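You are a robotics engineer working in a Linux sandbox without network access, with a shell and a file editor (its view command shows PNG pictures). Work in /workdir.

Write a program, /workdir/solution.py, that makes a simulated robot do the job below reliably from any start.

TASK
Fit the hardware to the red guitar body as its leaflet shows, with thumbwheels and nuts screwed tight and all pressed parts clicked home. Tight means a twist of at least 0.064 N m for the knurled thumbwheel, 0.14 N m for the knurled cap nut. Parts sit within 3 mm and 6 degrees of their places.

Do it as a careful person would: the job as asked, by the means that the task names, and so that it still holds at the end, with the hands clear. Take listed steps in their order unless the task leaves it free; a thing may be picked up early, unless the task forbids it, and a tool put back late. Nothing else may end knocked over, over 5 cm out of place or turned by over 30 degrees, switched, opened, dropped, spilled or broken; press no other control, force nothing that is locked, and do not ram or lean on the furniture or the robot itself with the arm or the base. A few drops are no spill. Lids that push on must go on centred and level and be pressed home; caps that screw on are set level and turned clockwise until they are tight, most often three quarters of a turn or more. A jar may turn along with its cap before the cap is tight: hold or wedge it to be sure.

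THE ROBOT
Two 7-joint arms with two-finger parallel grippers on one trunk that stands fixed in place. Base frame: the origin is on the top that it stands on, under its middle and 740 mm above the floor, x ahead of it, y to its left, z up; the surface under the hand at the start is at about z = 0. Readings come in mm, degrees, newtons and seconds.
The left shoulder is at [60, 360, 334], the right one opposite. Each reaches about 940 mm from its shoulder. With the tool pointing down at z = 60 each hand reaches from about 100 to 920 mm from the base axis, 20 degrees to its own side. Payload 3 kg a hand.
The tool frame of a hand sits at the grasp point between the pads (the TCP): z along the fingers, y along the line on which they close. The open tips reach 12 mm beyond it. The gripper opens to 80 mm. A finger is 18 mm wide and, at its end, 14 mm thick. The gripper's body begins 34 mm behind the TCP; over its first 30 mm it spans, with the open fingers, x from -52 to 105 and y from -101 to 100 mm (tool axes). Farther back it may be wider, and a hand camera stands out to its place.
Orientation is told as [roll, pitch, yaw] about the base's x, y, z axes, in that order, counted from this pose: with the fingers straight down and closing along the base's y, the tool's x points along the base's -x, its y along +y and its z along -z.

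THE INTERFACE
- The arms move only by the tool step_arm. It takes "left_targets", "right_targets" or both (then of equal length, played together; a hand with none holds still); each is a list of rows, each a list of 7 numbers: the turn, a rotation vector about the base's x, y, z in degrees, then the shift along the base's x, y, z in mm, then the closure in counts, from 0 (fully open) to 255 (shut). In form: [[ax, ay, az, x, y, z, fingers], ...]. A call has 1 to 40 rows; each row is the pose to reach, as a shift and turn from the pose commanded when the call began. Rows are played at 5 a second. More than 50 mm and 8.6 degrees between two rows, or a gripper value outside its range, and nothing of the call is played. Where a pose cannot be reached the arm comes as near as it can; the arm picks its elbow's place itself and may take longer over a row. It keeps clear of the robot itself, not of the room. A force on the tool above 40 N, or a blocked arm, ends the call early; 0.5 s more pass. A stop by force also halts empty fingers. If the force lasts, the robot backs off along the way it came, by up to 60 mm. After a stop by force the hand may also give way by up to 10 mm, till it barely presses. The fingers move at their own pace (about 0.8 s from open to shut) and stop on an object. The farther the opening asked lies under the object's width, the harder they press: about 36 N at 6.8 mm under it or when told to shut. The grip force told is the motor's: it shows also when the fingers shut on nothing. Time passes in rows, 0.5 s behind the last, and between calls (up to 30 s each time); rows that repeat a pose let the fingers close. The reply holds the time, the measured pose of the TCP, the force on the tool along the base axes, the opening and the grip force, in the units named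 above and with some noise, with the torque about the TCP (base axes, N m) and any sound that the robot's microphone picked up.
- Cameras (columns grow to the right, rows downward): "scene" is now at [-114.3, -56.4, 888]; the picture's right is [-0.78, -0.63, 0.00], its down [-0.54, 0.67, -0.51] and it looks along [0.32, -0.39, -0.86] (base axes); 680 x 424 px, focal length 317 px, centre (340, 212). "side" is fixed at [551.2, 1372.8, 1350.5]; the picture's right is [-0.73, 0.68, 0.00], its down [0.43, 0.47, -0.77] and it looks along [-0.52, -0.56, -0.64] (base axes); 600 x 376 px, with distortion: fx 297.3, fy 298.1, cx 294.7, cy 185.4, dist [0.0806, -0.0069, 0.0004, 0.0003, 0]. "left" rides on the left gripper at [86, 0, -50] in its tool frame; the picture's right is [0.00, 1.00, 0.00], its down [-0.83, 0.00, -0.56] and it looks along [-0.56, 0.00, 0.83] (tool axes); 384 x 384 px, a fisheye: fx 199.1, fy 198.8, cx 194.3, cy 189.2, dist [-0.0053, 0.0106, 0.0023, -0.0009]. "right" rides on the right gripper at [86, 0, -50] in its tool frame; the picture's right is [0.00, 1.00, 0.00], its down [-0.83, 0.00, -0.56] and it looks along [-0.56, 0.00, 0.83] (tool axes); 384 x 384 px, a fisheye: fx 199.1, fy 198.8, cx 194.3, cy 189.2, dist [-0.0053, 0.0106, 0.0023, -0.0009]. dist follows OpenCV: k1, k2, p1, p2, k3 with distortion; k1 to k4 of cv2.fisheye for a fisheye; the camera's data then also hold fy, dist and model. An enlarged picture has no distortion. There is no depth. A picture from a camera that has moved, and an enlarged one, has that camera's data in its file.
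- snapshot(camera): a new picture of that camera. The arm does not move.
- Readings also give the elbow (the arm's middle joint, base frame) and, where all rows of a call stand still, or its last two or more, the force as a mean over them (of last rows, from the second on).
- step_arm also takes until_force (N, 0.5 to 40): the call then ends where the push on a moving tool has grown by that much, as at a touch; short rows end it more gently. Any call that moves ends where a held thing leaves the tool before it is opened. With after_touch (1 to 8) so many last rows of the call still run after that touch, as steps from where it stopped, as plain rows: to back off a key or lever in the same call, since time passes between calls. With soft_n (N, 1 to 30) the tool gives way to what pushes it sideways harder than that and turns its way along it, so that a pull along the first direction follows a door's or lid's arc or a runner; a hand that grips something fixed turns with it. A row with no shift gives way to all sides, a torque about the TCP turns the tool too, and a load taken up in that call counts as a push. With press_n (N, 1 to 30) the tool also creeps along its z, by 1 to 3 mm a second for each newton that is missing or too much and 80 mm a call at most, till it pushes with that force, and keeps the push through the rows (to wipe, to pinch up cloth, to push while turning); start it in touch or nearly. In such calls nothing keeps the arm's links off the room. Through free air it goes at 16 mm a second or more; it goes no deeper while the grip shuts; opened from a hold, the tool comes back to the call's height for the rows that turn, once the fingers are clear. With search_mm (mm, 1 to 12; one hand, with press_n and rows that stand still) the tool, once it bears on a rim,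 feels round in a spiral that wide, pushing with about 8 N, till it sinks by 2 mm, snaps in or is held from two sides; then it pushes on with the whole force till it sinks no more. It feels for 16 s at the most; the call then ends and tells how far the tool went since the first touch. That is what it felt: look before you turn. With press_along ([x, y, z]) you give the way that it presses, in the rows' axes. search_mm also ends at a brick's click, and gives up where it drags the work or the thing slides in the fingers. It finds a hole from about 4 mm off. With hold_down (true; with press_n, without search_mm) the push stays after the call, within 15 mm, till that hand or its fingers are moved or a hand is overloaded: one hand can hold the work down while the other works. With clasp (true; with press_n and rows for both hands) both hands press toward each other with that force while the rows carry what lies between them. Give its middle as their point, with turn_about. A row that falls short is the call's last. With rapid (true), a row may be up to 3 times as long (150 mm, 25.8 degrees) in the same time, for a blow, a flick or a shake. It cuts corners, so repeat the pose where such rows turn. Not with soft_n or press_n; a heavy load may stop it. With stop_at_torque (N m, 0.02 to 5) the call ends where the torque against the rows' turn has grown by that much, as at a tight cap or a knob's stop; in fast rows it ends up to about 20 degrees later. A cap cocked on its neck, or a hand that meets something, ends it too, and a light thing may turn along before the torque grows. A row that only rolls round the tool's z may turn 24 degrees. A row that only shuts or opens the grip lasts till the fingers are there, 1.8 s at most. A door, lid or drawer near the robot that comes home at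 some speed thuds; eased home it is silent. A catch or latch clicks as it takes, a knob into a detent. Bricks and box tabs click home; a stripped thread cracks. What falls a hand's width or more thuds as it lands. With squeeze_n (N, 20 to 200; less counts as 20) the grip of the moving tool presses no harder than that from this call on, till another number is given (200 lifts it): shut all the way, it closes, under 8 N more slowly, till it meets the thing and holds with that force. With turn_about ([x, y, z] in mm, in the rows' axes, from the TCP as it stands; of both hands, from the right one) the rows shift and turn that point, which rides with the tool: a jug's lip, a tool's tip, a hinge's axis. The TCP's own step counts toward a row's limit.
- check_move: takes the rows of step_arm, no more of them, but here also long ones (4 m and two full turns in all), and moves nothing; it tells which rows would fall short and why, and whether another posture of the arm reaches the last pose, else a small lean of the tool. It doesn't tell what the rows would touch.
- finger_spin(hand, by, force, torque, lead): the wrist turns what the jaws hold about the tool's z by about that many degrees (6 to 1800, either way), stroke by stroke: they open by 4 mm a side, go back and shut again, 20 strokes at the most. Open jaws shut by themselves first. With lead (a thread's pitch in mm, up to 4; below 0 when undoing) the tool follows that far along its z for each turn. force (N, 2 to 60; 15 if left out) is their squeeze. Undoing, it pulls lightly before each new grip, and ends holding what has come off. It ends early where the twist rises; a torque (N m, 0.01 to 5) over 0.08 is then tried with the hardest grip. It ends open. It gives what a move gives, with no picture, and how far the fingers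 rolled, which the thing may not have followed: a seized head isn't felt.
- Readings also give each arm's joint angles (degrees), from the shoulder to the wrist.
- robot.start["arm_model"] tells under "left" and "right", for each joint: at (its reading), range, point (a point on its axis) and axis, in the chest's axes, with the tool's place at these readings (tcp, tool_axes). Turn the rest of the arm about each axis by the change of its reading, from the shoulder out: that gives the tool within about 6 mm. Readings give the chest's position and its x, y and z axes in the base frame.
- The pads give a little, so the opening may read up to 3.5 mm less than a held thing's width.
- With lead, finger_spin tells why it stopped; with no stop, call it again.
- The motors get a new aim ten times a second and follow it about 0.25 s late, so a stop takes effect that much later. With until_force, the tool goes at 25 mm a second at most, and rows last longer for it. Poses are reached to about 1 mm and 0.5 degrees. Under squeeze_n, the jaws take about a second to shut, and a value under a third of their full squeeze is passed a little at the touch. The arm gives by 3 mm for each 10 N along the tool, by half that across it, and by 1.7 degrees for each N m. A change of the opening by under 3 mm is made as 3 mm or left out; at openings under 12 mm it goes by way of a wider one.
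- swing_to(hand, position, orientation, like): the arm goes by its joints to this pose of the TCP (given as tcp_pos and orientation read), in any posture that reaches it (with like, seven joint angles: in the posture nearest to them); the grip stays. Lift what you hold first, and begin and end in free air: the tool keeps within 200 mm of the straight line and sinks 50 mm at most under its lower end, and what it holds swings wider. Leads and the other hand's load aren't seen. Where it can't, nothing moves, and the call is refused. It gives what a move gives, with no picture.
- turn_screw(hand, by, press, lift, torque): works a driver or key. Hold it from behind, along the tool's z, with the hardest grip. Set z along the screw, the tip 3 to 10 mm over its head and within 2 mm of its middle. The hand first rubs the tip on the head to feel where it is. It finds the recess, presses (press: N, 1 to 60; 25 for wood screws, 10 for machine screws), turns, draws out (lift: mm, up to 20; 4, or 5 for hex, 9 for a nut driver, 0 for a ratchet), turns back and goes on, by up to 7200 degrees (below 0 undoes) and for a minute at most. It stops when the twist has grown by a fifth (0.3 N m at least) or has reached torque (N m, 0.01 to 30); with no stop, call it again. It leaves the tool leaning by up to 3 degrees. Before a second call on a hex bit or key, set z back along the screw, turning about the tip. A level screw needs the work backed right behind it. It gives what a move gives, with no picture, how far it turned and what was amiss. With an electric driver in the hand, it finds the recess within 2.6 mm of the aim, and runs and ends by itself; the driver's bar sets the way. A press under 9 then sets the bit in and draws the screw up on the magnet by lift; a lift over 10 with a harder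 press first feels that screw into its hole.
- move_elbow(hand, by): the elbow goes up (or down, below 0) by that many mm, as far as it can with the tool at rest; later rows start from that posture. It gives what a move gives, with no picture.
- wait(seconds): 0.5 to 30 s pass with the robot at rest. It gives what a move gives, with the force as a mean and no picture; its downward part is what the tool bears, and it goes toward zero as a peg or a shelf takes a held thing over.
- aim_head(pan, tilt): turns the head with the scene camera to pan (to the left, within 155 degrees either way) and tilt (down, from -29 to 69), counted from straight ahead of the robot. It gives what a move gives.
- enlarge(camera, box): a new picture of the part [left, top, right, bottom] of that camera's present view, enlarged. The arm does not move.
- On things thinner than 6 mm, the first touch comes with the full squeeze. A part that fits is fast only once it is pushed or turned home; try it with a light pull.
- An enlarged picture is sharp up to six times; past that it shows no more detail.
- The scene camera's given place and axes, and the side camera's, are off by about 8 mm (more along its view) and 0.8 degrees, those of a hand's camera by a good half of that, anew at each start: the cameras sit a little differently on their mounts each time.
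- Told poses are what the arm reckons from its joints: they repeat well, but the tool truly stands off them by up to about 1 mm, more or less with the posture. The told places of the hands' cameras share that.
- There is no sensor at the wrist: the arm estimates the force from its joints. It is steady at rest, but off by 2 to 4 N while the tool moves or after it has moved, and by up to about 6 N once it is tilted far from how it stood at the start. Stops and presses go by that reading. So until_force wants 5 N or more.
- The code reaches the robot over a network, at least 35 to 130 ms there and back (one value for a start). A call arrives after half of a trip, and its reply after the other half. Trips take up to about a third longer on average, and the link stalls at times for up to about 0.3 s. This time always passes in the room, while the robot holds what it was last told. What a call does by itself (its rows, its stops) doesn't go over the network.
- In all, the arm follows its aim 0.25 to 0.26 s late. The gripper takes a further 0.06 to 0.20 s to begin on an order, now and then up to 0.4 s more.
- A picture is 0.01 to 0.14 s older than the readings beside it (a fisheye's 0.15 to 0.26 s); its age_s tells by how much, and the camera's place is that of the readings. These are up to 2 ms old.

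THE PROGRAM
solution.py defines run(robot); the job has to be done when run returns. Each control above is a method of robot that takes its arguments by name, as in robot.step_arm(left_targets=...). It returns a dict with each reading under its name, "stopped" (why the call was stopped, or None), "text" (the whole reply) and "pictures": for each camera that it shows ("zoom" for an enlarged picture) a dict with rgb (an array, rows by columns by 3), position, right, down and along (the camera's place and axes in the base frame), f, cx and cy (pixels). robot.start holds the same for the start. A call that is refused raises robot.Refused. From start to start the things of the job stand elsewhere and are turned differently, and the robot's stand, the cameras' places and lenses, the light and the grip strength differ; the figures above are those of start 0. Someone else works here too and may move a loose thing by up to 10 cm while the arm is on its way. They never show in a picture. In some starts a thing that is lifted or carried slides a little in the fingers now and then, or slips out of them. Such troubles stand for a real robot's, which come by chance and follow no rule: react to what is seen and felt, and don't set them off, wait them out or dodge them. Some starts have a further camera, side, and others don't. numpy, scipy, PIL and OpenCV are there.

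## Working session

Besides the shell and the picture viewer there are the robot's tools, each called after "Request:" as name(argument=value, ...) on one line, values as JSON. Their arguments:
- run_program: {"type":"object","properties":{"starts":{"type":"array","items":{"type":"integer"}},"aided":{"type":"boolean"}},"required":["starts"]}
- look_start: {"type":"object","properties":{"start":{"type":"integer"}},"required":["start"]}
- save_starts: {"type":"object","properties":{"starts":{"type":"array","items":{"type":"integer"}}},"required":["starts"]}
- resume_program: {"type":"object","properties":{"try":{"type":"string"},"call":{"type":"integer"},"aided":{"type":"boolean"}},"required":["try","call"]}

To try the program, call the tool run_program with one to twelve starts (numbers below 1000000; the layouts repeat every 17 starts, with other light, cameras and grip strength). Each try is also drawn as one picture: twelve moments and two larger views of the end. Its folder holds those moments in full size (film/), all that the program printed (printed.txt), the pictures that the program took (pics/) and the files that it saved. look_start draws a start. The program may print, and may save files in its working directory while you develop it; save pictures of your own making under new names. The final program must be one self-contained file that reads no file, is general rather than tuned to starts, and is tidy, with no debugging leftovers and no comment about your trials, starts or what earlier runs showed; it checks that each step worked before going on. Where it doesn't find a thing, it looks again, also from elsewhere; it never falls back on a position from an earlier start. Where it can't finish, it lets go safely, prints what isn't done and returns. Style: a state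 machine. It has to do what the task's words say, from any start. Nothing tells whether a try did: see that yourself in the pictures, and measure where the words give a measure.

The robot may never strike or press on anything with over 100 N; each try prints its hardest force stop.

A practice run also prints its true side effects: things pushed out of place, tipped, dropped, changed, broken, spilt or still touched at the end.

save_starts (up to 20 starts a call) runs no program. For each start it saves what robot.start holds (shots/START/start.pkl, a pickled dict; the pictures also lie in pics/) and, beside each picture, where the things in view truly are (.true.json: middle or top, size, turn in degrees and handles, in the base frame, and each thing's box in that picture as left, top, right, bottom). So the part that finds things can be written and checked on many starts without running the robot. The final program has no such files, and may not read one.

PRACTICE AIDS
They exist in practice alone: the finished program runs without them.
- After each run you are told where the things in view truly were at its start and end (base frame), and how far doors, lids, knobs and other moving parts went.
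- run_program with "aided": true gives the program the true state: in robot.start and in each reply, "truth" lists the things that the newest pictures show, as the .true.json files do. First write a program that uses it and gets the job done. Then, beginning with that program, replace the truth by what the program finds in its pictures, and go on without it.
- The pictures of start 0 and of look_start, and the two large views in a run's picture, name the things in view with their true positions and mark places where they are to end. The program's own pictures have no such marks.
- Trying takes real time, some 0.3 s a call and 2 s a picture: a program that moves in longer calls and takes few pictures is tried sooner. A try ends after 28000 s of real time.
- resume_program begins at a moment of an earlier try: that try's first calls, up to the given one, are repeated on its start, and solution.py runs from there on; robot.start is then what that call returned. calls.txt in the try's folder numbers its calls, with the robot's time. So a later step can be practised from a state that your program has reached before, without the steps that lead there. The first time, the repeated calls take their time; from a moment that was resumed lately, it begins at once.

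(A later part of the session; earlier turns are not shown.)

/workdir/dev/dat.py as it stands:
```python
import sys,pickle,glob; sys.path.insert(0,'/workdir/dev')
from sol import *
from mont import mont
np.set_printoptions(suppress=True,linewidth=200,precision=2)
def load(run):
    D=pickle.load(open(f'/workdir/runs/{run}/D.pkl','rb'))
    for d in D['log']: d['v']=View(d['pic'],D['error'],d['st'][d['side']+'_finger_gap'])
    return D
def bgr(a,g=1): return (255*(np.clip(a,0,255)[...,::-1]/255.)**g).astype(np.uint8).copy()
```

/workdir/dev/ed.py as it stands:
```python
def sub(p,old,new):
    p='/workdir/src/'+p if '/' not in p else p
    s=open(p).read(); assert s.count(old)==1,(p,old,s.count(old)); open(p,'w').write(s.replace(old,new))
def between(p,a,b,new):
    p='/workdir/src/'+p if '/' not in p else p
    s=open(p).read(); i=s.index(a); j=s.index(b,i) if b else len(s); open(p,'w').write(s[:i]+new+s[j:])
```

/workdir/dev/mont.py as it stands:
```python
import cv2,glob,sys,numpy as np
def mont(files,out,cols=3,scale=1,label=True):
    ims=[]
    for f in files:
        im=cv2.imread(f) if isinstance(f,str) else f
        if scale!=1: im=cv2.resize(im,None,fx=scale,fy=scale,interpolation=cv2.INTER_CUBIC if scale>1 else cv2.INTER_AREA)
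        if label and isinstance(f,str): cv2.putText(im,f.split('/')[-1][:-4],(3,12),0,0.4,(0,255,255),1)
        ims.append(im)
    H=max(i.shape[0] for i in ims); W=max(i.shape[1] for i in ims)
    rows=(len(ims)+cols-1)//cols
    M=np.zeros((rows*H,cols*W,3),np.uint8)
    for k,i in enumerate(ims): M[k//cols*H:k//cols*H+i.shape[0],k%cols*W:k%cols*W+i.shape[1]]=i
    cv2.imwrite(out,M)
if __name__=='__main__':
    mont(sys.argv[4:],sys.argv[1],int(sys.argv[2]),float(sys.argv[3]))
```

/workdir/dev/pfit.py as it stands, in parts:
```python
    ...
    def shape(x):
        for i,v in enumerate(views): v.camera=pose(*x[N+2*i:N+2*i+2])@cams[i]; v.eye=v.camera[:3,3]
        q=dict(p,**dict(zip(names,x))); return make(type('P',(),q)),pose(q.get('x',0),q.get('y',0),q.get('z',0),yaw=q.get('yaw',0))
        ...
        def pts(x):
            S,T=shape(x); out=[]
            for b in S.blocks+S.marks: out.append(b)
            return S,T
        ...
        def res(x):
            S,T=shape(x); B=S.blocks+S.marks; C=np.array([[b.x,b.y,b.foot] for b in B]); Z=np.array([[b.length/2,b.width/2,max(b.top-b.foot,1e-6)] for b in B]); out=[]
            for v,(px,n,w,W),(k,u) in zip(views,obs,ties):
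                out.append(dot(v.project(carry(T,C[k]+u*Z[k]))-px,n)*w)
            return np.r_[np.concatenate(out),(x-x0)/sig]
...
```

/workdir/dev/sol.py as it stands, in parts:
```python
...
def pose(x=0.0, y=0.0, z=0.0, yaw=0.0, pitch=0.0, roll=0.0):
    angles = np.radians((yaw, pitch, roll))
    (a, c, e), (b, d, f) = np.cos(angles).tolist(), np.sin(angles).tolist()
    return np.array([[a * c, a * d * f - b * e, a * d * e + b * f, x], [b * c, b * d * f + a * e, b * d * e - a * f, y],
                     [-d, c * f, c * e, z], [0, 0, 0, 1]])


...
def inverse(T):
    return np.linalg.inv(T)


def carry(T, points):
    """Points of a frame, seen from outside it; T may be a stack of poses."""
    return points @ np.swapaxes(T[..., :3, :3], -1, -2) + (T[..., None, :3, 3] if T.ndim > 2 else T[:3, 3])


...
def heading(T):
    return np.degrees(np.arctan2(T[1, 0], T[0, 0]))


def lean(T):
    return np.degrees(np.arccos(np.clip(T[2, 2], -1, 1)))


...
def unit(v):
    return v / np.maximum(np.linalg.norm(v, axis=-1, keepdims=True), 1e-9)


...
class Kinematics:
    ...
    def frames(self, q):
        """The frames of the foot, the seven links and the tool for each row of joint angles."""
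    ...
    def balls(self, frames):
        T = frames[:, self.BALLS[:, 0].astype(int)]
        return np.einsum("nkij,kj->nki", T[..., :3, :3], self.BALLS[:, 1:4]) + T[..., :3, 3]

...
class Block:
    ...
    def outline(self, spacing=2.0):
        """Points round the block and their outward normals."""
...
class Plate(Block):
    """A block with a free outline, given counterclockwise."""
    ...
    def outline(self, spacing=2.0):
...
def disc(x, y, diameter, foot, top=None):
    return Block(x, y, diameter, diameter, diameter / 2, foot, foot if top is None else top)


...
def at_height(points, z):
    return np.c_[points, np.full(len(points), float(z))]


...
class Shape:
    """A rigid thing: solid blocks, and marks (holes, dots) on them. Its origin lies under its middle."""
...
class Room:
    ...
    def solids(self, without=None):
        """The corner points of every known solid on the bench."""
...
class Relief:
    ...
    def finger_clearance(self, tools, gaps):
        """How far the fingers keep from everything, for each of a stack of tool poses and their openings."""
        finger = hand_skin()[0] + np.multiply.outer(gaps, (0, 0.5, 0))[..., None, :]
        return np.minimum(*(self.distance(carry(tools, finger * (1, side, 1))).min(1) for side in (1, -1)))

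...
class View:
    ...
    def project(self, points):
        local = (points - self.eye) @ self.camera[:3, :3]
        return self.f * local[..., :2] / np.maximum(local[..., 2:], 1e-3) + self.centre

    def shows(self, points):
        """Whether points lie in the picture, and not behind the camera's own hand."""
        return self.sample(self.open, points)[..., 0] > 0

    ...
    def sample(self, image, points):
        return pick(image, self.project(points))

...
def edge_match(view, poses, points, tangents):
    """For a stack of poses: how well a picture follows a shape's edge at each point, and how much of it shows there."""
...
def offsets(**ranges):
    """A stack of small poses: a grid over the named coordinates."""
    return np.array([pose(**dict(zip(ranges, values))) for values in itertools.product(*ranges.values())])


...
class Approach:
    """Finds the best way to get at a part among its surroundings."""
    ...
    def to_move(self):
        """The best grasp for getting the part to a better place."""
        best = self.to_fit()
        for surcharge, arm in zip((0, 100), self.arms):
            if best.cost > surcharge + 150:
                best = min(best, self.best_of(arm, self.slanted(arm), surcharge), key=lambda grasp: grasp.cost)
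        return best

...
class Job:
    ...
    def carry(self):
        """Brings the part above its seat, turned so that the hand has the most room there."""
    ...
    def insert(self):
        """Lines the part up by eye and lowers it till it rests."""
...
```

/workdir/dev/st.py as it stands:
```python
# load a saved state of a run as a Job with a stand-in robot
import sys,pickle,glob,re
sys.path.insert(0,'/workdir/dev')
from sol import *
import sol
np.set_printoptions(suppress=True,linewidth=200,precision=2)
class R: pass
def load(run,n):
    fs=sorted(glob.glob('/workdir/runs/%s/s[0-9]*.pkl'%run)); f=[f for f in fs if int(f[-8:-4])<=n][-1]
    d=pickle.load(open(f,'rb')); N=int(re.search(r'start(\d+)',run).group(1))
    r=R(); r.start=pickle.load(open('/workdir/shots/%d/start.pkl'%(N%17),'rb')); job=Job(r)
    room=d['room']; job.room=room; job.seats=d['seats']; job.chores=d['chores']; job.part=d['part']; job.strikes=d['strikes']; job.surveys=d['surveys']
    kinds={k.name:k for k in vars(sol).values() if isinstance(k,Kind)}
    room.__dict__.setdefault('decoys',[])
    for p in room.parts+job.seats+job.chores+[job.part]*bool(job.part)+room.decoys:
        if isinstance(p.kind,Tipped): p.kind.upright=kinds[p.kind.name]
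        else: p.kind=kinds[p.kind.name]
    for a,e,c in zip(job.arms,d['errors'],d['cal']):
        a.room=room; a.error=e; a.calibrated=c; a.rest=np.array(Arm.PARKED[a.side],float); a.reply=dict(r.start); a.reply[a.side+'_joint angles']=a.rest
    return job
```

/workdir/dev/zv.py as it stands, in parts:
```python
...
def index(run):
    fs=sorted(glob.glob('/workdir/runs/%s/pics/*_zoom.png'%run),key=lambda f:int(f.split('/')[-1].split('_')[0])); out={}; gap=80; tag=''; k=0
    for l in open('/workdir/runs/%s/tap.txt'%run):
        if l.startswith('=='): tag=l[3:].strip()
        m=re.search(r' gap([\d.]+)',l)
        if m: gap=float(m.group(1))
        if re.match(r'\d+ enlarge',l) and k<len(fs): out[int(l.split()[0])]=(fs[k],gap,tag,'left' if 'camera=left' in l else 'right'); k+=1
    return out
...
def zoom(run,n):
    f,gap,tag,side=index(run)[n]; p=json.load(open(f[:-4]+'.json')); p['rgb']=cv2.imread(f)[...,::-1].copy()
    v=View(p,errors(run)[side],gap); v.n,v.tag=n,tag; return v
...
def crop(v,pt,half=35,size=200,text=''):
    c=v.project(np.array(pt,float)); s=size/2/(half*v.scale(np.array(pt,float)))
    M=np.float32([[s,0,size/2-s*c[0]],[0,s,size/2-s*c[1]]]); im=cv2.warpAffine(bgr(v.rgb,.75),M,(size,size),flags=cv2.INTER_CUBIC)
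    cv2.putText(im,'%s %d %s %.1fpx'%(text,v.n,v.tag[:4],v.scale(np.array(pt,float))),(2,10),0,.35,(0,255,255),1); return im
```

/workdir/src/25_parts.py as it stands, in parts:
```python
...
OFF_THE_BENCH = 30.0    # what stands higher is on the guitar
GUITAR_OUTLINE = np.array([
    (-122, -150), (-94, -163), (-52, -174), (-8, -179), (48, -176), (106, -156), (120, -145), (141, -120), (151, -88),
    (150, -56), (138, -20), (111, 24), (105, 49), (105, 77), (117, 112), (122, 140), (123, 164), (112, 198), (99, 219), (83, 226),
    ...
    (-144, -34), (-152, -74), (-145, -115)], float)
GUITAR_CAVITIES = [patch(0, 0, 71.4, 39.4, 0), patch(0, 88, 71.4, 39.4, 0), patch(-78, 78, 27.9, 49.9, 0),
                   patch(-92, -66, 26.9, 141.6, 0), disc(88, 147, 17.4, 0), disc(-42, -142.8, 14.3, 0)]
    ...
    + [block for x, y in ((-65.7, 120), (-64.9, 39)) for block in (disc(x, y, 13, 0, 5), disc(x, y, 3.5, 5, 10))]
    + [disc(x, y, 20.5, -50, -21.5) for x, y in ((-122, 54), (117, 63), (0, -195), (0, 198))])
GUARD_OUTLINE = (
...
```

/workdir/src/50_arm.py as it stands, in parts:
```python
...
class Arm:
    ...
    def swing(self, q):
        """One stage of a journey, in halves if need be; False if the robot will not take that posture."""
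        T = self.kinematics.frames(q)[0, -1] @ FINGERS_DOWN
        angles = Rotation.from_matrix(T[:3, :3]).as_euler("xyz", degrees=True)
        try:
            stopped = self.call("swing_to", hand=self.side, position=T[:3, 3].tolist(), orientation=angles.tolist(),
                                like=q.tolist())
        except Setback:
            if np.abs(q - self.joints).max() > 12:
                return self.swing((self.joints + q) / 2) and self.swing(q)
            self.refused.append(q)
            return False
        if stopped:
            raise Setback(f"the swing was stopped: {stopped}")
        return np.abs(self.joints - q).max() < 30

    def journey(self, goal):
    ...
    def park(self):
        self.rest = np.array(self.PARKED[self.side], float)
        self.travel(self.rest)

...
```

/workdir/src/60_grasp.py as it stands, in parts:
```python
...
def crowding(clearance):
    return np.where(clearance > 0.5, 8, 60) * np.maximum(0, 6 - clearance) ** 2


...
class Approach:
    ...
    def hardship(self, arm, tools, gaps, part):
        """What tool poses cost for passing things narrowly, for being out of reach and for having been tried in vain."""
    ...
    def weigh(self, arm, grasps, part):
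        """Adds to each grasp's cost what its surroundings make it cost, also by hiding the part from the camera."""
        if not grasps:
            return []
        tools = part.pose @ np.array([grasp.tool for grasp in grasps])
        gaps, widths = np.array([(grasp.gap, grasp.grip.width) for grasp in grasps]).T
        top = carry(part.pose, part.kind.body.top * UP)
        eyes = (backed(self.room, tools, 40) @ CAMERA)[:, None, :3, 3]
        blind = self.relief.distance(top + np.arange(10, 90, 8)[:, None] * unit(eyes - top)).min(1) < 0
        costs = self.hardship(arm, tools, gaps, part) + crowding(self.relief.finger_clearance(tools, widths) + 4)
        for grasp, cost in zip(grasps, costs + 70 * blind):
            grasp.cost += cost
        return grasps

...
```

View /workdir/pics/t33.png

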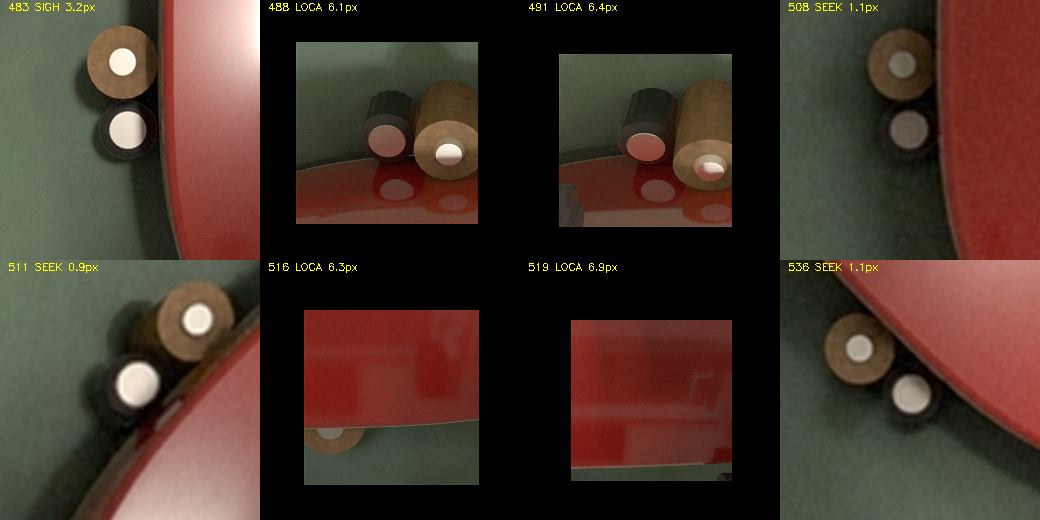

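```bash
cd /workdir; sed -n '/^49[0-9] /p;/^50[01] /p' runs/037_start220/tap.txt | cut -c1-220; cat dev/t21.py; cat > dev/t34.py <<'E'
import sys; sys.path.insert(0,'/workdir/dev')
from zv import *
job=load('037_start220',484); room=job.room
part=[p for p in room.loose if p.kind is KNOB and abs(p.pose[0,3]-401)<5][0]
print(part.pose[:3,3], room.guitar[:3,3], heading(room.guitar))
room.tried=[]
ap=Approach(job.arms,room,part,job.random)
g=ap.to_move(); T=part.pose@g.tool
print(g.cost,g.gap,T[:3,3],heading(T@FINGERS_DOWN),lean(T@FINGERS_DOWN), ap.relief.finger_clearance(T[None],np.array([g.gap])), ap.relief.finger_clearance(T[None],np.array([20.])))
run='037_start220'
for n in (483,488,491):
    v=zoom(run,n); im=bgr(v.rgb,.75).copy()
    for s in room.solids():
        if np.linalg.norm(s[:,:2]-part.pose[:2,3],axis=1).min()<60:
            for z in (0,None):
                ss=s.copy()
                if z is not None: ss[:,2]=z
                cv2.polylines(im,[np.int32(v.project(ss)*16)],True,(255,255,0) if z is None else (0,255,255),1,cv2.LINE_AA,4)
    cv2.imwrite('/tmp/a%d.png'%n,cv2.resize(im,(420,420)))
cv2.imwrite('/workdir/pics/t33.png',np.hstack([cv2.imread('/tmp/a%d.png'%n) for n in (483,488,491)]))
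E
python3 dev/t34.py
```

```text
490 747s wait seconds=0.5 -> [379.0, -688.1, 52.3] F[-1.9, 0.9, 2.0] gap70.6 q[-23, 21, -19, 144, 22, 18, -149] 
491 enlarge camera=right box=[118, 187, 197, 266] 
492 748s step_arm right=1x[0.1, -0.1, 0.1, 0.1, -0.1, -4.5, 29.0] -> [378.8, -687.8, 47.3] F[-1.5, 1.0, 1.4] gap70.6 q[-24, 22, -18, 143, 23, 17, -150] 
493 749s wait seconds=0.5 -> [379.0, -687.8, 47.8] F[-1.3, 1.2, 1.3] gap70.6 q[-24, 22, -18, 143, 23, 17, -150] 
494 750s step_arm right=1x[-0.2, 0.2, -0.3, 0.1, -0.4, 0.0, 29.0] -> [379.0, -687.8, 47.8] F[-1.5, 1.1, 1.5] gap70.6 q[-24, 22, -18, 143, 23, 17, -150] 
495 751s wait seconds=0.5 -> [379.0, -687.8, 47.8] F[-1.4, 1.2, 1.5] gap70.6 q[-24, 22, -18, 143, 23, 17, -150] 
496 752s step_arm right=1x[-0.2, 0.2, -0.3, 0.1, -0.4, 0.0, 29.0] -> [379.6, -688.9, 47.7] F[-0.7, 1.1, 1.2] gap70.6 q[-24, 22, -18, 143, 22, 17, -149] 
497 752s wait seconds=0.5 -> [379.3, -689.3, 47.8] F[-0.8, 1.5, 1.0] gap70.6 q[-24, 22, -18, 143, 22, 17, -149] 
498 753s step_arm right=1x[0.1, -0.2, 0.2, -0.2, 1.1, 0.0, 29.0] -> [379.5, -687.7, 47.9] F[-0.6, 1.6, 0.9] gap70.6 q[-23, 22, -18, 143, 22, 17, -149] 
499 755s step_arm right=4x[0.1, -0.2, 0.2, -0.4, -0.5, -30.1, 29.0] until_force=10 -> [378.6, -688.5, 17.8] F[1.1, 1.4, 1.5] gap70.6 q[-28, 27, -13, 142, 26, 14, -152] 
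500 756s wait seconds=0.5 -> [378.6, -688.6, 18.1] F[1.2, 1.3, 1.4] gap70.6 q[-28, 27, -13, 142, 26, 14, -152] 
501 762s step_arm right=1x[0, 0, 0, 0, 0, 0, 255] -> [389.2, -687.2, 19.0] F[27.0, 4.9, -4.8] gap40.1 q[-28, 27, -12, 141, 26, 13, -153] 
# raking of the hard parts, offline
import sys; sys.path.insert(0,"/workdir/dev")
from t20 import *
for n in map(int,sys.argv[1:]):
    job=load_job(n); room=job.room; R=job.right; k=0
    chores=[part for kind in job.wanted for part in room.loose if part.kind is kind and job.will_be_awkward(part)]
    rake=[p for p in room.parts if p.kind is TAILPIECE][0]
    for p in chores:
        R.load=np.zeros((0,3)); R.hover=140
        g=Approach(job.arms,room,p,job.random).to_move()
        if g.cost>450:
            t0=time.time(); w=Approach(job.arms,room,rake,job.random).to_wield(); out=[describe(p,g),'wield c%.0f'%w.cost]
            held=inverse(make_grasp(TAILPIECE.grips[0],0,36,1,pitch=52).tool); R.load=carry(held,TAILPIECE.skin(8)); R.hover=185
            for it in range(9):
                A=Approach(job.arms,room,p,job.random)
                if A.is_within_grasp(): out.append('FREE (%d,%d)'%tuple(p.pose[:2,3])); break
                s=A.to_rake(rake,held)
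                if not np.isfinite(s.cost): out.append('NONE (%d,%d)'%tuple(p.pose[:2,3])); break
                T=p.pose@s.tool; out.append('%d c%d t%d/%d cl%.1f'%(np.linalg.norm(s.push),s.cost,180-lean(s.tool),np.degrees(np.arcsin(abs((T@held)[2,0]))),A.relief.clearance(T[None],s.gap,p,R.load)[0]))
                im=top(room,p,s,label='%d %s'%(n,out[-1]),load=R.load); cv2.imwrite('pics/rake_%02d_%d.png'%(n,k),im); k+=1
                p.pose=p.pose@pose(*s.push*(1-3/np.linalg.norm(s.push)))
            print(n,'%.0fs'%(time.time()-t0),'; '.join(out),flush=True)
        if p is not rake: room.parts.remove(p)
[ 400.83 -684.76    0.  ] [ 380.2  -496.88   50.  ] -0.410831742154522
194.55293707302175 71.08660731580338 [ 378.7  -689.13   17.6 ] 88.96911158520535 4.061021768587183 [6.] [-0.6]
```

View /workdir/pics/t33.png

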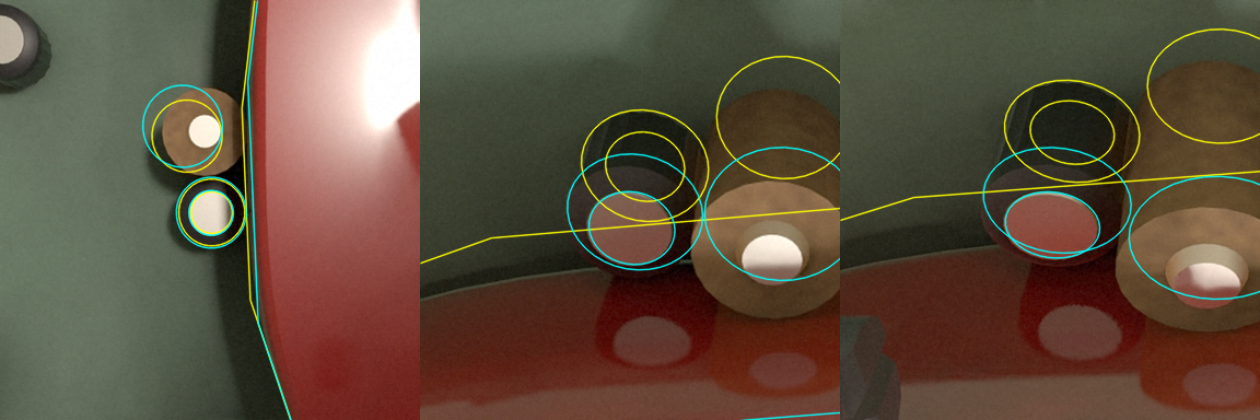

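```bash
cd /workdir; cat > dev/t35.py <<'E'
import sys; sys.path.insert(0,'/workdir/dev')
from zv import *
import zv
# best views of each peg over the runs
pegs=[(-122,54),(117,63),(0,-190),(0,198)]
best={k:[] for k in range(4)}
for run in sorted(glob.glob('/workdir/runs/037_*')):
    run=run.split('/')[-1]; G=load(run,9999).room.guitar
    for n,(f,gap,tag,side) in index(run).items():
        if side!='right' or n<30: continue
        p=json.load(open(f[:-4]+'.json'))
        R=np.array([p['right'],p['down'],p['along']]); eye=np.array(p['position'])
        for k,(x,y) in enumerate(pegs):
            pt=carry(G,np.array([x,y,-20.])); l=R@(pt-eye)
            if l[2]<=0: continue
            px=p['f']*l[:2]/l[2]+(p['cx'],p['cy']); s=p['f']/np.linalg.norm(l)
            loc=carry(inverse(G),eye)-(x,y,-20)
            outward=unit(np.array([x,y*(abs(x)<50),0.]))
            if (px>12*s).all() and (px<384-12*s).all() and loc@outward/loc[2]>-0.15: best[k].append((s,run,n))
pickle.dump(best,open('/tmp/pegs.pkl','wb'))
rows=[]
for k in range(4):
    b=sorted(best[k],reverse=True); print(k,len(b),[(round(s,1),r[-3:],n) for s,r,n in b[:10]])
    ims=[]
    for s,run,n in b[::max(1,min(3,len(b)//7))][:7]:
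        G=load(run,9999).room.guitar; ims.append(crop(zoom(run,n),carry(G,np.array([*pegs[k],-25.])),32,180,run[-3:]))
    rows.append(np.hstack(ims+[0*ims[0]]*(7-len(ims))))
cv2.imwrite('/workdir/pics/t33.png',np.vstack(rows))
E
python3 dev/t35.py
```

```text
0 123 [(np.float64(3.5), '217', 114), (np.float64(2.6), '206', 2037), (np.float64(2.6), '206', 1873), (np.float64(2.5), '220', 232), (np.float64(2.0), '217', 141), (np.float64(1.9), '215', 1074), (np.float64(1.8), '204', 335), (np.float64(1.7), '216', 1742), (np.float64(1.7), '220', 378), (np.float64(1.6), '215', 1081)]
1 152 [(np.float64(3.7), '210', 872), (np.float64(3.7), '210', 817), (np.float64(3.7), '210', 1018), (np.float64(3.7), '210', 640), (np.float64(3.6), '210', 482), (np.float64(3.6), '210', 1898), (np.float64(3.6), '210', 297), (np.float64(3.5), '209', 241), (np.float64(3.4), '208', 529), (np.float64(3.4), '208', 288)]
2 242 [(np.float64(5.7), '220', 717), (np.float64(4.5), '205', 196), (np.float64(3.5), '220', 483), (np.float64(3.5), '220', 638), (np.float64(3.5), '220', 1389), (np.float64(3.5), '220', 952), (np.float64(3.3), '211', 433), (np.float64(2.9), '209', 1547), (np.float64(2.9), '209', 1529), (np.float64(2.8), '205', 188)]
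3 95 [(np.float64(3.7), '206', 396), (np.float64(3.7), '210', 264), (np.float64(3.6), '210', 190), (np.float64(3.4), '216', 222), (np.float64(3.4), '204', 217), (np.float64(2.3), '209', 1342), (np.float64(2.3), '205', 1221), (np.float64(2.2), '210', 236), (np.float64(2.2), '210', 216), (np.float64(2.2), '210', 249)]
```

View /workdir/pics/t33.png

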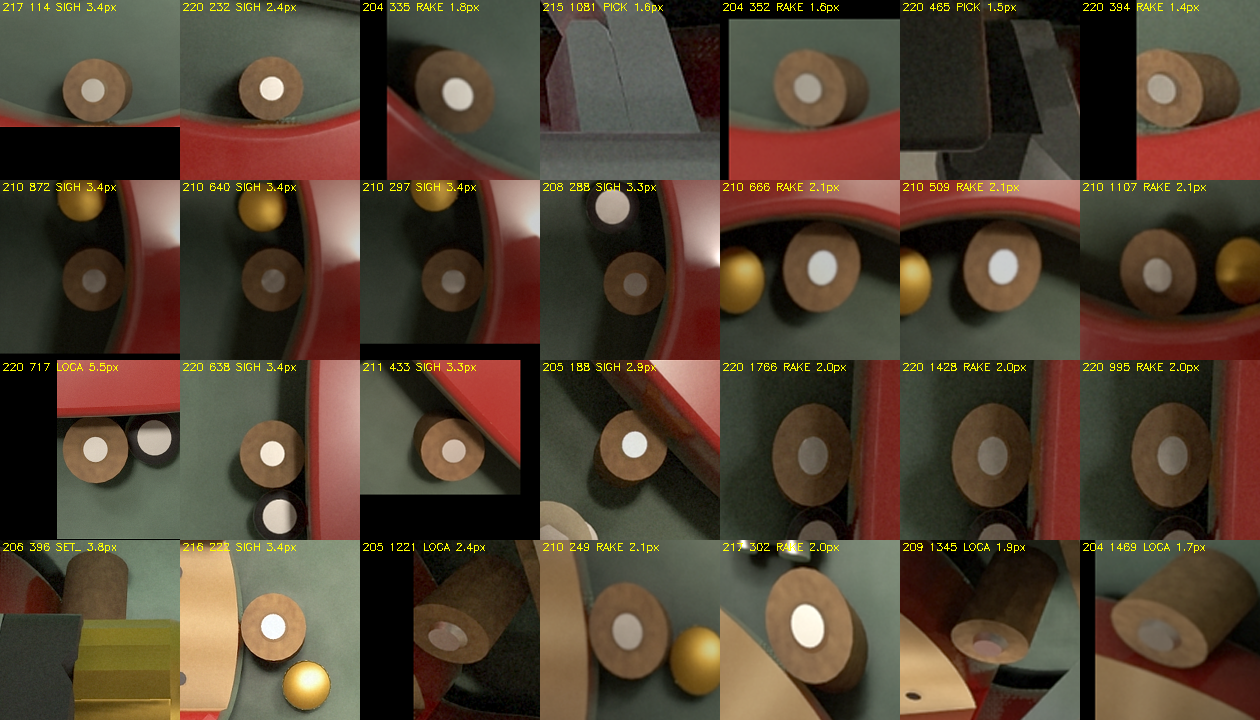

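```bash
cd /workdir; cat > dev/t36.py <<'E'
import sys; sys.path.insert(0,'/workdir/dev')
from zv import *
best=pickle.load(open('/tmp/pegs.pkl','rb')); pegs=[(-122,54),(117,63),(0,-190),(0,198)]
Gs={}
for k in range(4):
    b=sorted(best[k],reverse=True); vs=[]
    for s,run,n in b[:60:2]:
        if run not in Gs: Gs[run]=load(run,9999).room.guitar
        v=zoom(run,n)
        if v.tag in('SIGHT','LOCATE','SEEK','RAKE','SURVEY'): vs.append((v,Gs[run]))
    def score(x,y,d,h):
        sh=Shape([disc(0,0,d,h-12,h)],[]) ; tot=0
        rim,nr=disc(0,0,d,0).outline(1.5); pts=at_height(rim,h); tg=at_height(nr[:,::-1]*(-1,1),0)
        P=offsets(x=x,y=y)
        for v,G in vs:
            m,l=edge_match(v,G@pose(z=-50)@P,pts,tg); tot=tot+((m)*(l>0)).mean(1)
        return tot
    xs,ys=pegs[k][0]+np.arange(-5,5.1,.5),pegs[k][1]+np.arange(-5,5.1,.5); res=[]
    for d in (20,21,22,23):
        for h in np.arange(24,35,1.):
            t=score(xs,ys,d,h); i=t.argmax(); res.append((t[i]/len(vs),d,h,xs[i//len(ys)],ys[i%len(ys)]))
    print(k,len(vs),np.array(sorted(res,reverse=True)[:3]).round(2).tolist())
E
python3 dev/t36.py
```

```text
0 27 [[0.95, 22.0, 29.0, -122.5, 55.0], [0.93, 22.0, 30.0, -122.5, 55.0], [0.93, 22.0, 28.0, -122.5, 55.0]]
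1 30 [[0.87, 22.0, 29.0, 116.0, 66.0], [0.86, 22.0, 30.0, 116.0, 66.0], [0.86, 22.0, 28.0, 116.0, 66.0]]
2 27 [[0.93, 22.0, 27.0, 1.5, -189.5], [0.91, 22.0, 26.0, 1.5, -189.5], [0.9, 22.0, 28.0, 1.5, -189.5]]
3 29 [[0.84, 22.0, 28.0, 0.0, 198.5], [0.83, 22.0, 27.0, 0.0, 198.5], [0.79, 22.0, 26.0, -0.5, 198.5]]
```

```bash
cd /workdir; cat > dev/t37.py <<'E'
import sys; sys.path.insert(0,'/workdir/dev')
from zv import *
P,Nn=Plate(0,0,0,0,0,0,0,GUITAR_OUTLINE).outline(6)
off=np.arange(-9,9.1,.25); prof=np.zeros((len(P),len(off))); cnt=np.zeros(len(P))
for run in sorted(glob.glob('/workdir/runs/037_*'))[:12]:
    run=run.split('/')[-1]; G=load(run,9999).room.guitar
    for n,(f,gap,tag,side) in index(run).items():
        if side!='right' or n<30 or tag not in('SIGHT','SEEK','SURVEY','RAKE','LOCATE'): continue
        p=json.load(open(f[:-4]+'.json')); eye=carry(inverse(G),np.array(p['position']))
        sl=dot(eye[:2]-P,Nn)/eye[2]; R=np.array([p['right'],p['down'],p['along']])
        l=(carry(G,at_height(P,-4))-p['position'])@R.T; px=p['f']*l[:,:2]/l[:,2:].clip(1)+(p['cx'],p['cy'])
        ok=(sl>-0.2)&(sl<0.0)&(px>12).all(1)&(px<372).all(1)&(p['f']/np.linalg.norm(l,axis=1)>0.8)
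        if not ok.any(): continue
        v=zoom(run,n); pts=P[ok][:,None]+off[:,None]*Nn[ok][:,None]; pts=carry(G,np.dstack([pts,np.full(pts.shape[:2],-3.)]))
        t=v.sample(v.tones,pts); t=t[...,0]-t[...,1]; sh=v.shows(pts).all(1)
        g=-np.gradient(t,axis=1); g=g.clip(0)/(g.clip(0).max(1,keepdims=True)+0.01)
        prof[ok]+=g*sh[:,None]; cnt[ok]+=sh
d=off[prof.argmax(1)]
pickle.dump((P,Nn,d,cnt,prof),open('/tmp/outl.pkl','wb'))
print(' '.join('(%d,%d)%+.1f/%d'%(*p,x,c) for p,x,c in zip(P,d,cnt)))
E
python3 dev/t37.py
```

```text
(-119,-151)-1.2/64 (-113,-153)-0.2/65 (-108,-156)+0.0/65 (-102,-159)+0.2/64 (-96,-161)+0.0/61 (-91,-163)+0.0/38 (-85,-165)+0.5/37 (-79,-166)+0.8/42 (-73,-168)+1.0/46 (-67,-170)+1.0/46 (-61,-171)+1.0/47 (-55,-173)+0.8/48 (-48,-174)+0.8/18 (-42,-175)+1.5/18 (-36,-175)+1.8/18 (-30,-176)+1.2/21 (-23,-177)+1.0/29 (-17,-177)-0.5/32 (-11,-178)-1.2/32 (-4,-178)-1.2/33 (1,-178)-1.2/34 (7,-178)-1.0/34 (13,-177)-0.5/32 (20,-177)+0.8/32 (26,-177)+0.5/32 (32,-176)+0.2/31 (38,-176)+0.0/30 (44,-176)-0.8/29 (50,-175)-0.5/18 (56,-173)+0.0/18 (62,-171)+0.0/17 (68,-169)+0.8/16 (74,-167)+0.8/16 (79,-165)+0.8/16 (85,-163)+0.8/16 (91,-161)+0.2/15 (97,-159)+0.0/15 (103,-157)-1.0/15 (108,-154)-0.5/97 (113,-150)+0.0/95 (117,-146)+0.2/93 (122,-142)+1.0/80 (126,-137)+1.2/78 (130,-132)+1.2/76 (134,-127)+0.8/76 (138,-122)-0.5/76 (141,-117)-0.2/48 (143,-112)+0.2/47 (145,-106)+0.8/45 (146,-101)+0.8/43 (148,-96)+0.8/43 (150,-90)+0.0/43 (150,-84)-0.5/93 (150,-78)+0.2/93 (150,-72)+0.2/91 (150,-65)+0.0/89 (150,-59)-1.2/81 (149,-53)-1.0/53 (147,-47)-0.5/52 (145,-41)-0.5/51 (143,-35)-0.5/51 (141,-29)-0.5/51 (139,-23)-1.0/51 (136,-17)-1.0/41 (133,-12)-0.8/41 (130,-7)-0.8/41 (127,-2)-0.8/41 (124,2)-0.8/41 (121,6)-0.5/41 (118,11)-0.2/41 (115,16)-0.2/41 (112,21)-0.2/41 (110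,27)+1.0/19 (108,33)+0.5/19 (107,39)+0.2/19 (105,45)+0.8/19 (105,51)+0.2/28 (105,57)+0.0/30 (105,63)+0.0/30 (105,68)+0.2/30 (105,74)+1.0/30 (106,79)-0.5/16 (108,85)+1.0/16 (110,91)+1.0/16 (112,97)+0.8/16 (114,103)+0.8/19 (116,109)+0.2/22 (117,114)-0.2/35 (118,120)+0.0/37 (119,126)+0.2/41 (120,131)+0.2/42 (121,137)+0.0/41 (122,143)+0.2/42 (122,149)+0.2/38 (122,155)+0.0/34 (122,161)-0.8/33 (122,166)-0.5/28 (120,172)-0.5/28 (118,178)-0.2/29 (116,183)-0.5/29 (114,189)-1.2/28 (112,195)-1.8/28 (110,200)-2.2/47 (107,205)-2.2/46 (103,211)-2.8/46 (100,216)-4.2/47 (96,220)-4.5/57 (91,222)-3.8/56 (85,224)-4.0/58 (80,225)-3.8/20 (75,223)-2.2/20 (69,221)-3.8/19 (65,217)-3.8/45 (63,211)-2.5/47 (60,205)-2.0/44 (58,198)-1.8/25 (57,192)-1.2/18 (57,185)-1.2/19 (56,179)-0.8/20 (54,174)-0.5/33 (50,170)-1.2/33 (46,166)-1.0/33 (42,166)-3.0/5 (40,171)-1.0/4 (37,175)-0.5/4 (34,179)-0.5/11 (30,182)-1.2/10 (24,184)+1.0/17 (18,184)+3.0/16 (12,184)+6.5/17 (6,184)+9.0/17 (0,184)+2.0/17 (-6,184)+2.8/17 (-12,184)+2.0/17 (-18,184)+0.8/17 (-24,184)-1.0/17 (-30,182)+0.5/16 (-34,178)+1.0/16 (-36,173)+0.2/13 (-38,167)-0.2/13 (-40,161)-0.8/13 (-42,155)-1.0/13 (-45,150)-1.2/26 (-49,148)-1.8/27 (-56,148)-2.8/20 (-62,152)-2.0/41 (-66,157)-1.5/41 (-70,163)-1.0/41 (-74,168)-1.2/40 (-79,173)-1.8/7 (-85,177)-0.8/7 (-91,179)+0.0/31 (-97,178)-0.5/27 (-101,176)-1.0/38 (-105,172)+0.0/32 (-108,168)+0.2/31 (-112,164)+0.0/31 (-114,158)+0.8/23 (-116,152)+1.8/22 (-117,146)+1.5/22 (-118,139)+1.2/27 (-120,133)+0.2/26 (-120,126)+0.2/27 (-119,120)+1.2/25 (-118,114)+2.0/25 (-117,108)+2.8/25 (-116,102)+3.0/18 (-116,96)+2.8/17 (-115,89)+2.2/16 (-114,83)+1.2/17 (-113,77)+0.5/16 (-112,71)-0.2/16 (-111,65)-0.5/15 (-111,58)-1.0/10 (-111,52)-1.2/9 (-111,45)-0.8/8 (-111,39)-0.2/8 (-112,33)+1.0/20 (-114,28)-0.5/22 (-116,23)-0.5/23 (-117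,17)-0.5/21 (-119,12)-0.5/21 (-121,7)-0.2/22 (-124,1)-0.5/23 (-127,-3)-0.5/23 (-130,-9)-0.2/23 (-133,-14)+0.0/22 (-136,-20)+0.0/22 (-139,-25)-0.2/21 (-142,-31)-0.8/21 (-144,-36)-0.8/27 (-145,-42)-0.5/27 (-146,-48)-0.2/27 (-148,-54)+0.0/27 (-149,-59)-0.2/27 (-150,-65)-0.2/24 (-151,-71)-0.8/25 (-151,-76)-0.5/25 (-150,-82)+0.5/25 (-149,-88)+1.5/25 (-148,-94)+1.8/23 (-147,-100)+1.8/22 (-146,-106)+1.0/18 (-145,-112)+0.2/18 (-143,-117)+0.2/73 (-140,-122)+1.0/74 (-136,-127)+1.5/73 (-133,-132)+1.8/72 (-130,-137)+1.2/72 (-126,-142)+0.2/74 (-123,-147)-1.0/78
```

```bash
cd /workdir; cat > dev/t38.py <<'E'
import sys; sys.path.insert(0,'/workdir/dev')
from zv import *
from scipy.ndimage import gaussian_filter1d
P,Nn,d,cnt,prof=pickle.load(open('/tmp/outl.pkl','rb'))
neck=(abs(P[:,0])<26)&(P[:,1]>180); d[neck]=2.8-3*(P[neck,0]/26)**2
Q=P+d[:,None]*Nn; Q=gaussian_filter1d(Q,0.7,axis=0,mode='wrap')
A=cv2.approxPolyDP(np.float32(Q),0.9,True)[:,0]
print(len(A)); 
# grow so that chords do not cut inside
n=unit(np.roll(A,-1,0)-np.roll(A,1,0))[:,::-1]*(1,-1); A=A+0.3*n
pts=[tuple(int(round(x)) for x in a) for a in A]; print(pts)
im=np.full((900,700,3),255,np.uint8); f=lambda p:np.int32(np.c_[np.array(p)[:,0]*2+350,480-np.array(p)[:,1]*2])
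cv2.polylines(im,[f(GUITAR_OUTLINE)],True,(200,200,200)); cv2.polylines(im,[f(pts)],True,(255,0,0))
for q in f(P+d[:,None]*Nn): cv2.circle(im,tuple(map(int,q)),1,(0,0,255))
for q in f([(-122.5,55),(116,66),(1.5,-189.5),(0,198.5)]): cv2.circle(im,tuple(map(int,q)),22,(0,99,0))
cv2.imwrite('pics/t33.png',im)
E
python3 dev/t38.py
```

```text
68
[(-114, -154), (-85, -166), (-43, -177), (-24, -178), (20, -178), (51, -175), (74, -168), (108, -154), (118, -147), (127, -138), (142, -117), (148, -102), (150, -91), (151, -72), (148, -53), (138, -23), (113, 22), (108, 40), (105, 57), (107, 80), (115, 103), (121, 132), (123, 149), (122, 167), (116, 184), (109, 200), (98, 214), (90, 219), (81, 222), (76, 221), (68, 216), (62, 205), (56, 179), (50, 170), (46, 166), (42, 166), (34, 179), (25, 184), (12, 186), (-6, 187), (-25, 184), (-30, 182), (-35, 178), (-42, 155), (-45, 150), (-50, 148), (-57, 148), (-63, 152), (-75, 168), (-85, 177), (-91, 179), (-97, 178), (-105, 172), (-116, 159), (-120, 140), (-121, 114), (-119, 96), (-111, 65), (-111, 46), (-119, 13), (-137, -20), (-144, -37), (-150, -65), (-151, -83), (-149, -101), (-141, -123), (-131, -138), (-123, -147)]
```

View /workdir/pics/t33.png

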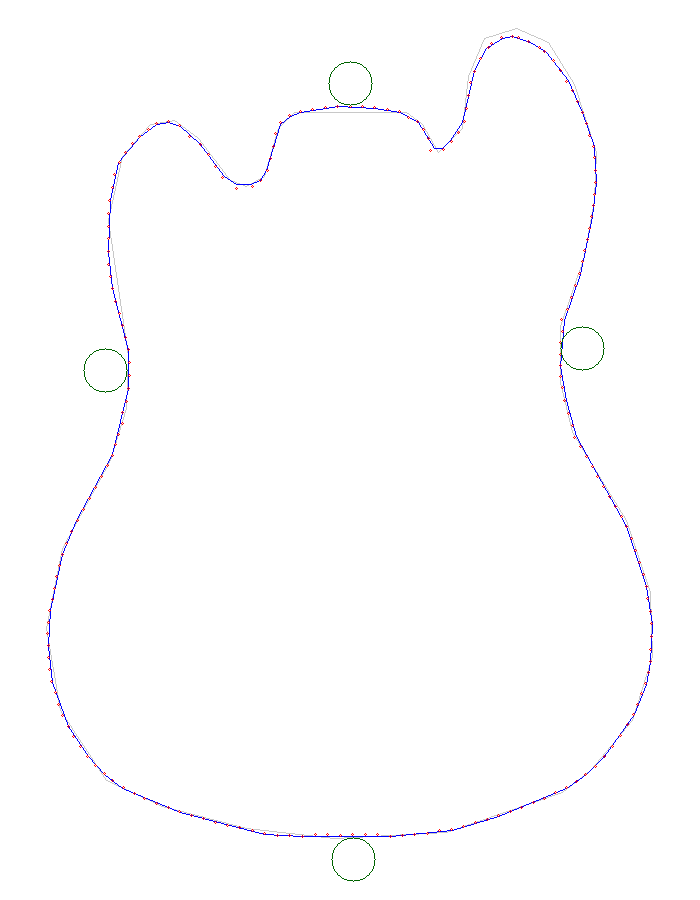

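```bash
cd /workdir; cat > dev/e5.py <<'E'
import sys; sys.path.insert(0,'/workdir/dev')
from ed import *
import textwrap
pts=[(-114, -154), (-85, -166), (-43, -177), (-24, -178), (20, -178), (51, -175), (74, -168), (108, -154), (127, -138), (142, -117), (150, -91), (151, -72), (148, -53), (138, -23), (113, 22), (108, 40), (105, 57), (107, 80), (115, 103), (121, 132), (123, 149), (122, 167), (109, 200), (98, 214), (81, 222), (68, 216), (62, 205), (56, 179), (50, 170), (42, 165), (34, 179), (25, 184), (0, 187), (-25, 184), (-35, 178), (-43, 152), (-50, 148), (-60, 149), (-75, 168), (-85, 177), (-97, 179), (-116, 159), (-120, 140), (-121, 114), (-119, 96), (-111, 65), (-111, 46), (-119, 13), (-144, -35), (-151, -65), (-152, -83), (-149, -101), (-141, -123), (-131, -138)]
txt=textwrap.fill(', '.join('(%d,~%d)'%p for p in pts)+'],~float)',124,initial_indent='    ',subsequent_indent='    ').replace('~',' ') 
lines=[];cur='   '
for p in pts:
    s=' (%d, %d),'%p
    if len(cur+s)>124: lines.append(cur); cur='   '
    cur+=s
lines.append(cur[:-1]+'], float)')
between('25_parts.py','GUITAR_OUTLINE = ','GUITAR_CAVITIES = ','GUITAR_OUTLINE = np.array([\n'+'\n'.join(lines)+'\n')
sub('25_parts.py','disc(x, y, 20.5, -50, -21.5) for x, y in ((-122, 54), (117, 63), (0, -195), (0, 198))','disc(x, y, 22, -50, -21) for x, y in ((-122.5, 55), (116, 66), (1.5, -189.5), (0, 198.5))')
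sub('50_arm.py','''        return np.abs(self.joints - q).max() < 30
''','''        reached, meant = self.kinematics.balls(self.kinematics.frames([self.joints, q]))
        return np.linalg.norm(reached - meant, axis=1)[self.kinematics.BALLS[:, 0] > 2].max() < 70
''')
sub('60_grasp.py','''        costs = self.hardship(arm, tools, gaps, part) + crowding(self.relief.finger_clearance(tools, widths) + 4)
''','''        shutting = np.minimum(self.relief.finger_clearance(tools, widths), self.relief.finger_clearance(tools, 0 * widths))
        costs = self.hardship(arm, tools, gaps, part) + crowding(shutting + 4)
''')
E
cat dev/ed.py; python3 dev/e5.py; python3 dev/build.py; sed -n 6,14p src/25_parts.py; dev/sl.sh 037_start210 | cut -c1-700 | head -20
```

```text
def sub(p,old,new):
    p='/workdir/src/'+p if '/' not in p else p
    s=open(p).read(); assert s.count(old)==1,(p,old,s.count(old)); open(p,'w').write(s.replace(old,new))
def between(p,a,b,new):
    p='/workdir/src/'+p if '/' not in p else p
    s=open(p).read(); i=s.index(a); j=s.index(b,i) if b else len(s); open(p,'w').write(s[:i]+new+s[j:])
GUITAR_TOP = 50.0
OFF_THE_BENCH = 30.0    # what stands higher is on the guitar
GUITAR_OUTLINE = np.array([
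    (-114, -154), (-85, -166), (-43, -177), (-24, -178), (20, -178), (51, -175), (74, -168), (108, -154), (127, -138),
    (142, -117), (150, -91), (151, -72), (148, -53), (138, -23), (113, 22), (108, 40), (105, 57), (107, 80), (115, 103),
    (121, 132), (123, 149), (122, 167), (109, 200), (98, 214), (81, 222), (68, 216), (62, 205), (56, 179), (50, 170),
    (42, 165), (34, 179), (25, 184), (0, 187), (-25, 184), (-35, 178), (-43, 152), (-50, 148), (-60, 149), (-75, 168),
    (-85, 177), (-97, 179), (-116, 159), (-120, 140), (-121, 114), (-119, 96), (-111, 65), (-111, 46), (-119, 13),
    (-144, -35), (-151, -65), (-152, -83), (-149, -101), (-141, -123), (-131, -138)], float)

===== 037_start210
 SURVEY@31
  rel 113/143s tailpiece [670 -636 0] right c151 relay tilt14 ;  rel 147/202s bridge [238 -522 0] right c197 relay tilt31 ;185/253s SIGHT@185 tailpiece [270 3 0] right c40 wield tilt52 @219[404 -103][-11 22] c478 tilt36 @238[400 -97][-10 27] c219 tilt17 SET_DOWN@249
  rel 260/368s cap nut [387 -79 0] right c33 relay tilt3 ;293/406s SIGHT@293 tailpiece [250 -17 0] right c46 wield tilt52 @322[502 -262][12 11] c706 tilt29 @342[502 -259][13 11] c742 tilt20 @362[502 -259][15 8] c796 tilt33 @377[502 -259][14 8] c690 tilt20 @395[500 -258][15 1] c759 tilt14 @409[500 -259][16 4] c855 tilt26 @423[500 -258][15 -1] c705 tilt11 @441[500 -258][14 8] c745 tilt20 @454[500 -258][13 -2] c796 tilt3 SET_DOWN@466
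477/704s SIGHT@477 tailpiece [230 -17 0] right c45 wield tilt52 @511[500 -258][13 8] c785 tilt24 @530[500 -259][15 4] c723 tilt33 @546[500 -258][15 9] c746 tilt31 @566[500 -259][16 -2] c943 tilt33 @583[500 -258][14 6] c825 tilt22 <<RAKE (tailpiece): it has turned by 25 degrees in the fingers>> RECOVER@598 SET_DOWN@598
608/908s cap nut [513 -252 0] right c1283 push[9 -0 -0] tilt12 NUDGE@617 <<NUDGE (cap nut): the hand did not get down to it>> RECOVER@626 SEEK@628
636/946s SIGHT@636 tailpiece [230 -17 0] right c50 wield tilt52 @669[500 -255][17 5] c683 tilt33 @689[499 -255][13 -11] c829 tilt31 @709[499 -254][15 -7] c738 tilt32 @723[499 -254][4 -8] c613 tilt12 @741[500 -258][15 -1] c1016 tilt22 @759[500 -258][15 -4] c834 tilt3 @772[500 -258][14 7] c858 tilt25 @787[500 -258][15 2] c908 tilt3 SET_DOWN@803
813/1218s SIGHT@813 tailpiece [230 -17 0] right c177 wield tilt38 @840[501 -258][13 9] c923 tilt30 SET_DOWN@857
867/1300s SIGHT@867 tailpiece [230 3 0] right c48 wield tilt52 @902[500 -258][15 10] c775 tilt36 @918[500 -258][16 2] c923 tilt21 @937[500 -257][14 7] c956 tilt20 @953[500 -257][8 -5] c1097 tilt22 @968[500 -257][14 7] c838 tilt20 @987[500 -258][13 0] c931 tilt6 SET_DOWN@1003
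1013/1540s SIGHT@1013 tailpiece [230 -17 0] right c177 wield tilt38 @1046[500 -258][16 2] c796 tilt21 @1059[496 -255][10 -6] c710 tilt14 @1076[496 -255][11 -7] c681 tilt18 @1091[496 -255][5 -8] c780 tilt19 @1110[496 -254][11 -11] c770 tilt31 @1127[496 -255][8 -13] c865 tilt26 @1141[496 -255][12 -9] c787 tilt31 @1159[496 -254][12 -10] c739 tilt10 @1178[496 -254][9 -12] c812 tilt26 SET_DOWN@1185
  rel 1195/1822s black pickup [106 -115 0] right c166 relay tilt25 ;1231/1866s SIGHT@1231 gold pickup [160 -240 0] left c193 relay tilt1 <<PICK (gold pickup): the hand did not get down to it>> RECOVER@1282 SEEK@1284
  rel 1297/1955s gold pickup [160 -240 0] left c220 relay tilt14 ;1333/2007s SIGHT@1333 SEEK@1334
  rel 1346/2024s control panel [80 -590 0] right c161 relay tilt14 ;  rel 1385/2079s knob [656 -528 0] right c144 relay tilt15 ;  ok 1422/2127s tailpiece  (-0.1 mm, 0.93).;  ok 1465/2174s thumbwheel  (+0.1 mm, 0.82).;  ok 1576/2433s thumbwheel  (-0.4 mm, 0.91).;  ok 1691/2698s bridge  (-0.2 mm, 0.75).;  ok 1737/2748s cap nut  (-0.1 mm, 0.62).;1894/3127s SIGHT@1894 <<SKIPPING cap nut ['cap nut']>>
  ok 1898/3133s battery  (-0.0 mm, 1.06).;  ok 1947/3217s black pickup  (-1.5 mm, 0.73).;  ok 1994/3266s gold pickup  (-0.6 mm, 0.99).;  ok 2041/3316s pickguard  (+0.5 mm, 1.05).;  ok 2091/3372s pickup ring  (+0.2 mm, 1.22).;  ok 2149/3437s pickup ring  (+0.4 mm, 1.15).;  ok 2205/3504s toggle switch  (+0.1 mm, 0.69).;  ok 2248/3552s output jack  (+0.5 mm, 0.71).;  ok 2294/3609s control panel  (-0.1 mm, 0.73).;  ok 2347/3672s switch cap  (-0.2 mm, 0.70).;  ok 2394/3724s knob  (+0.3 mm, 0.78).;2442/3777s knob [442 -500 0] right c59 square tilt0 SNA:h0.5! REL:h0.5! OK (+0.4 mm, 0.87).
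```

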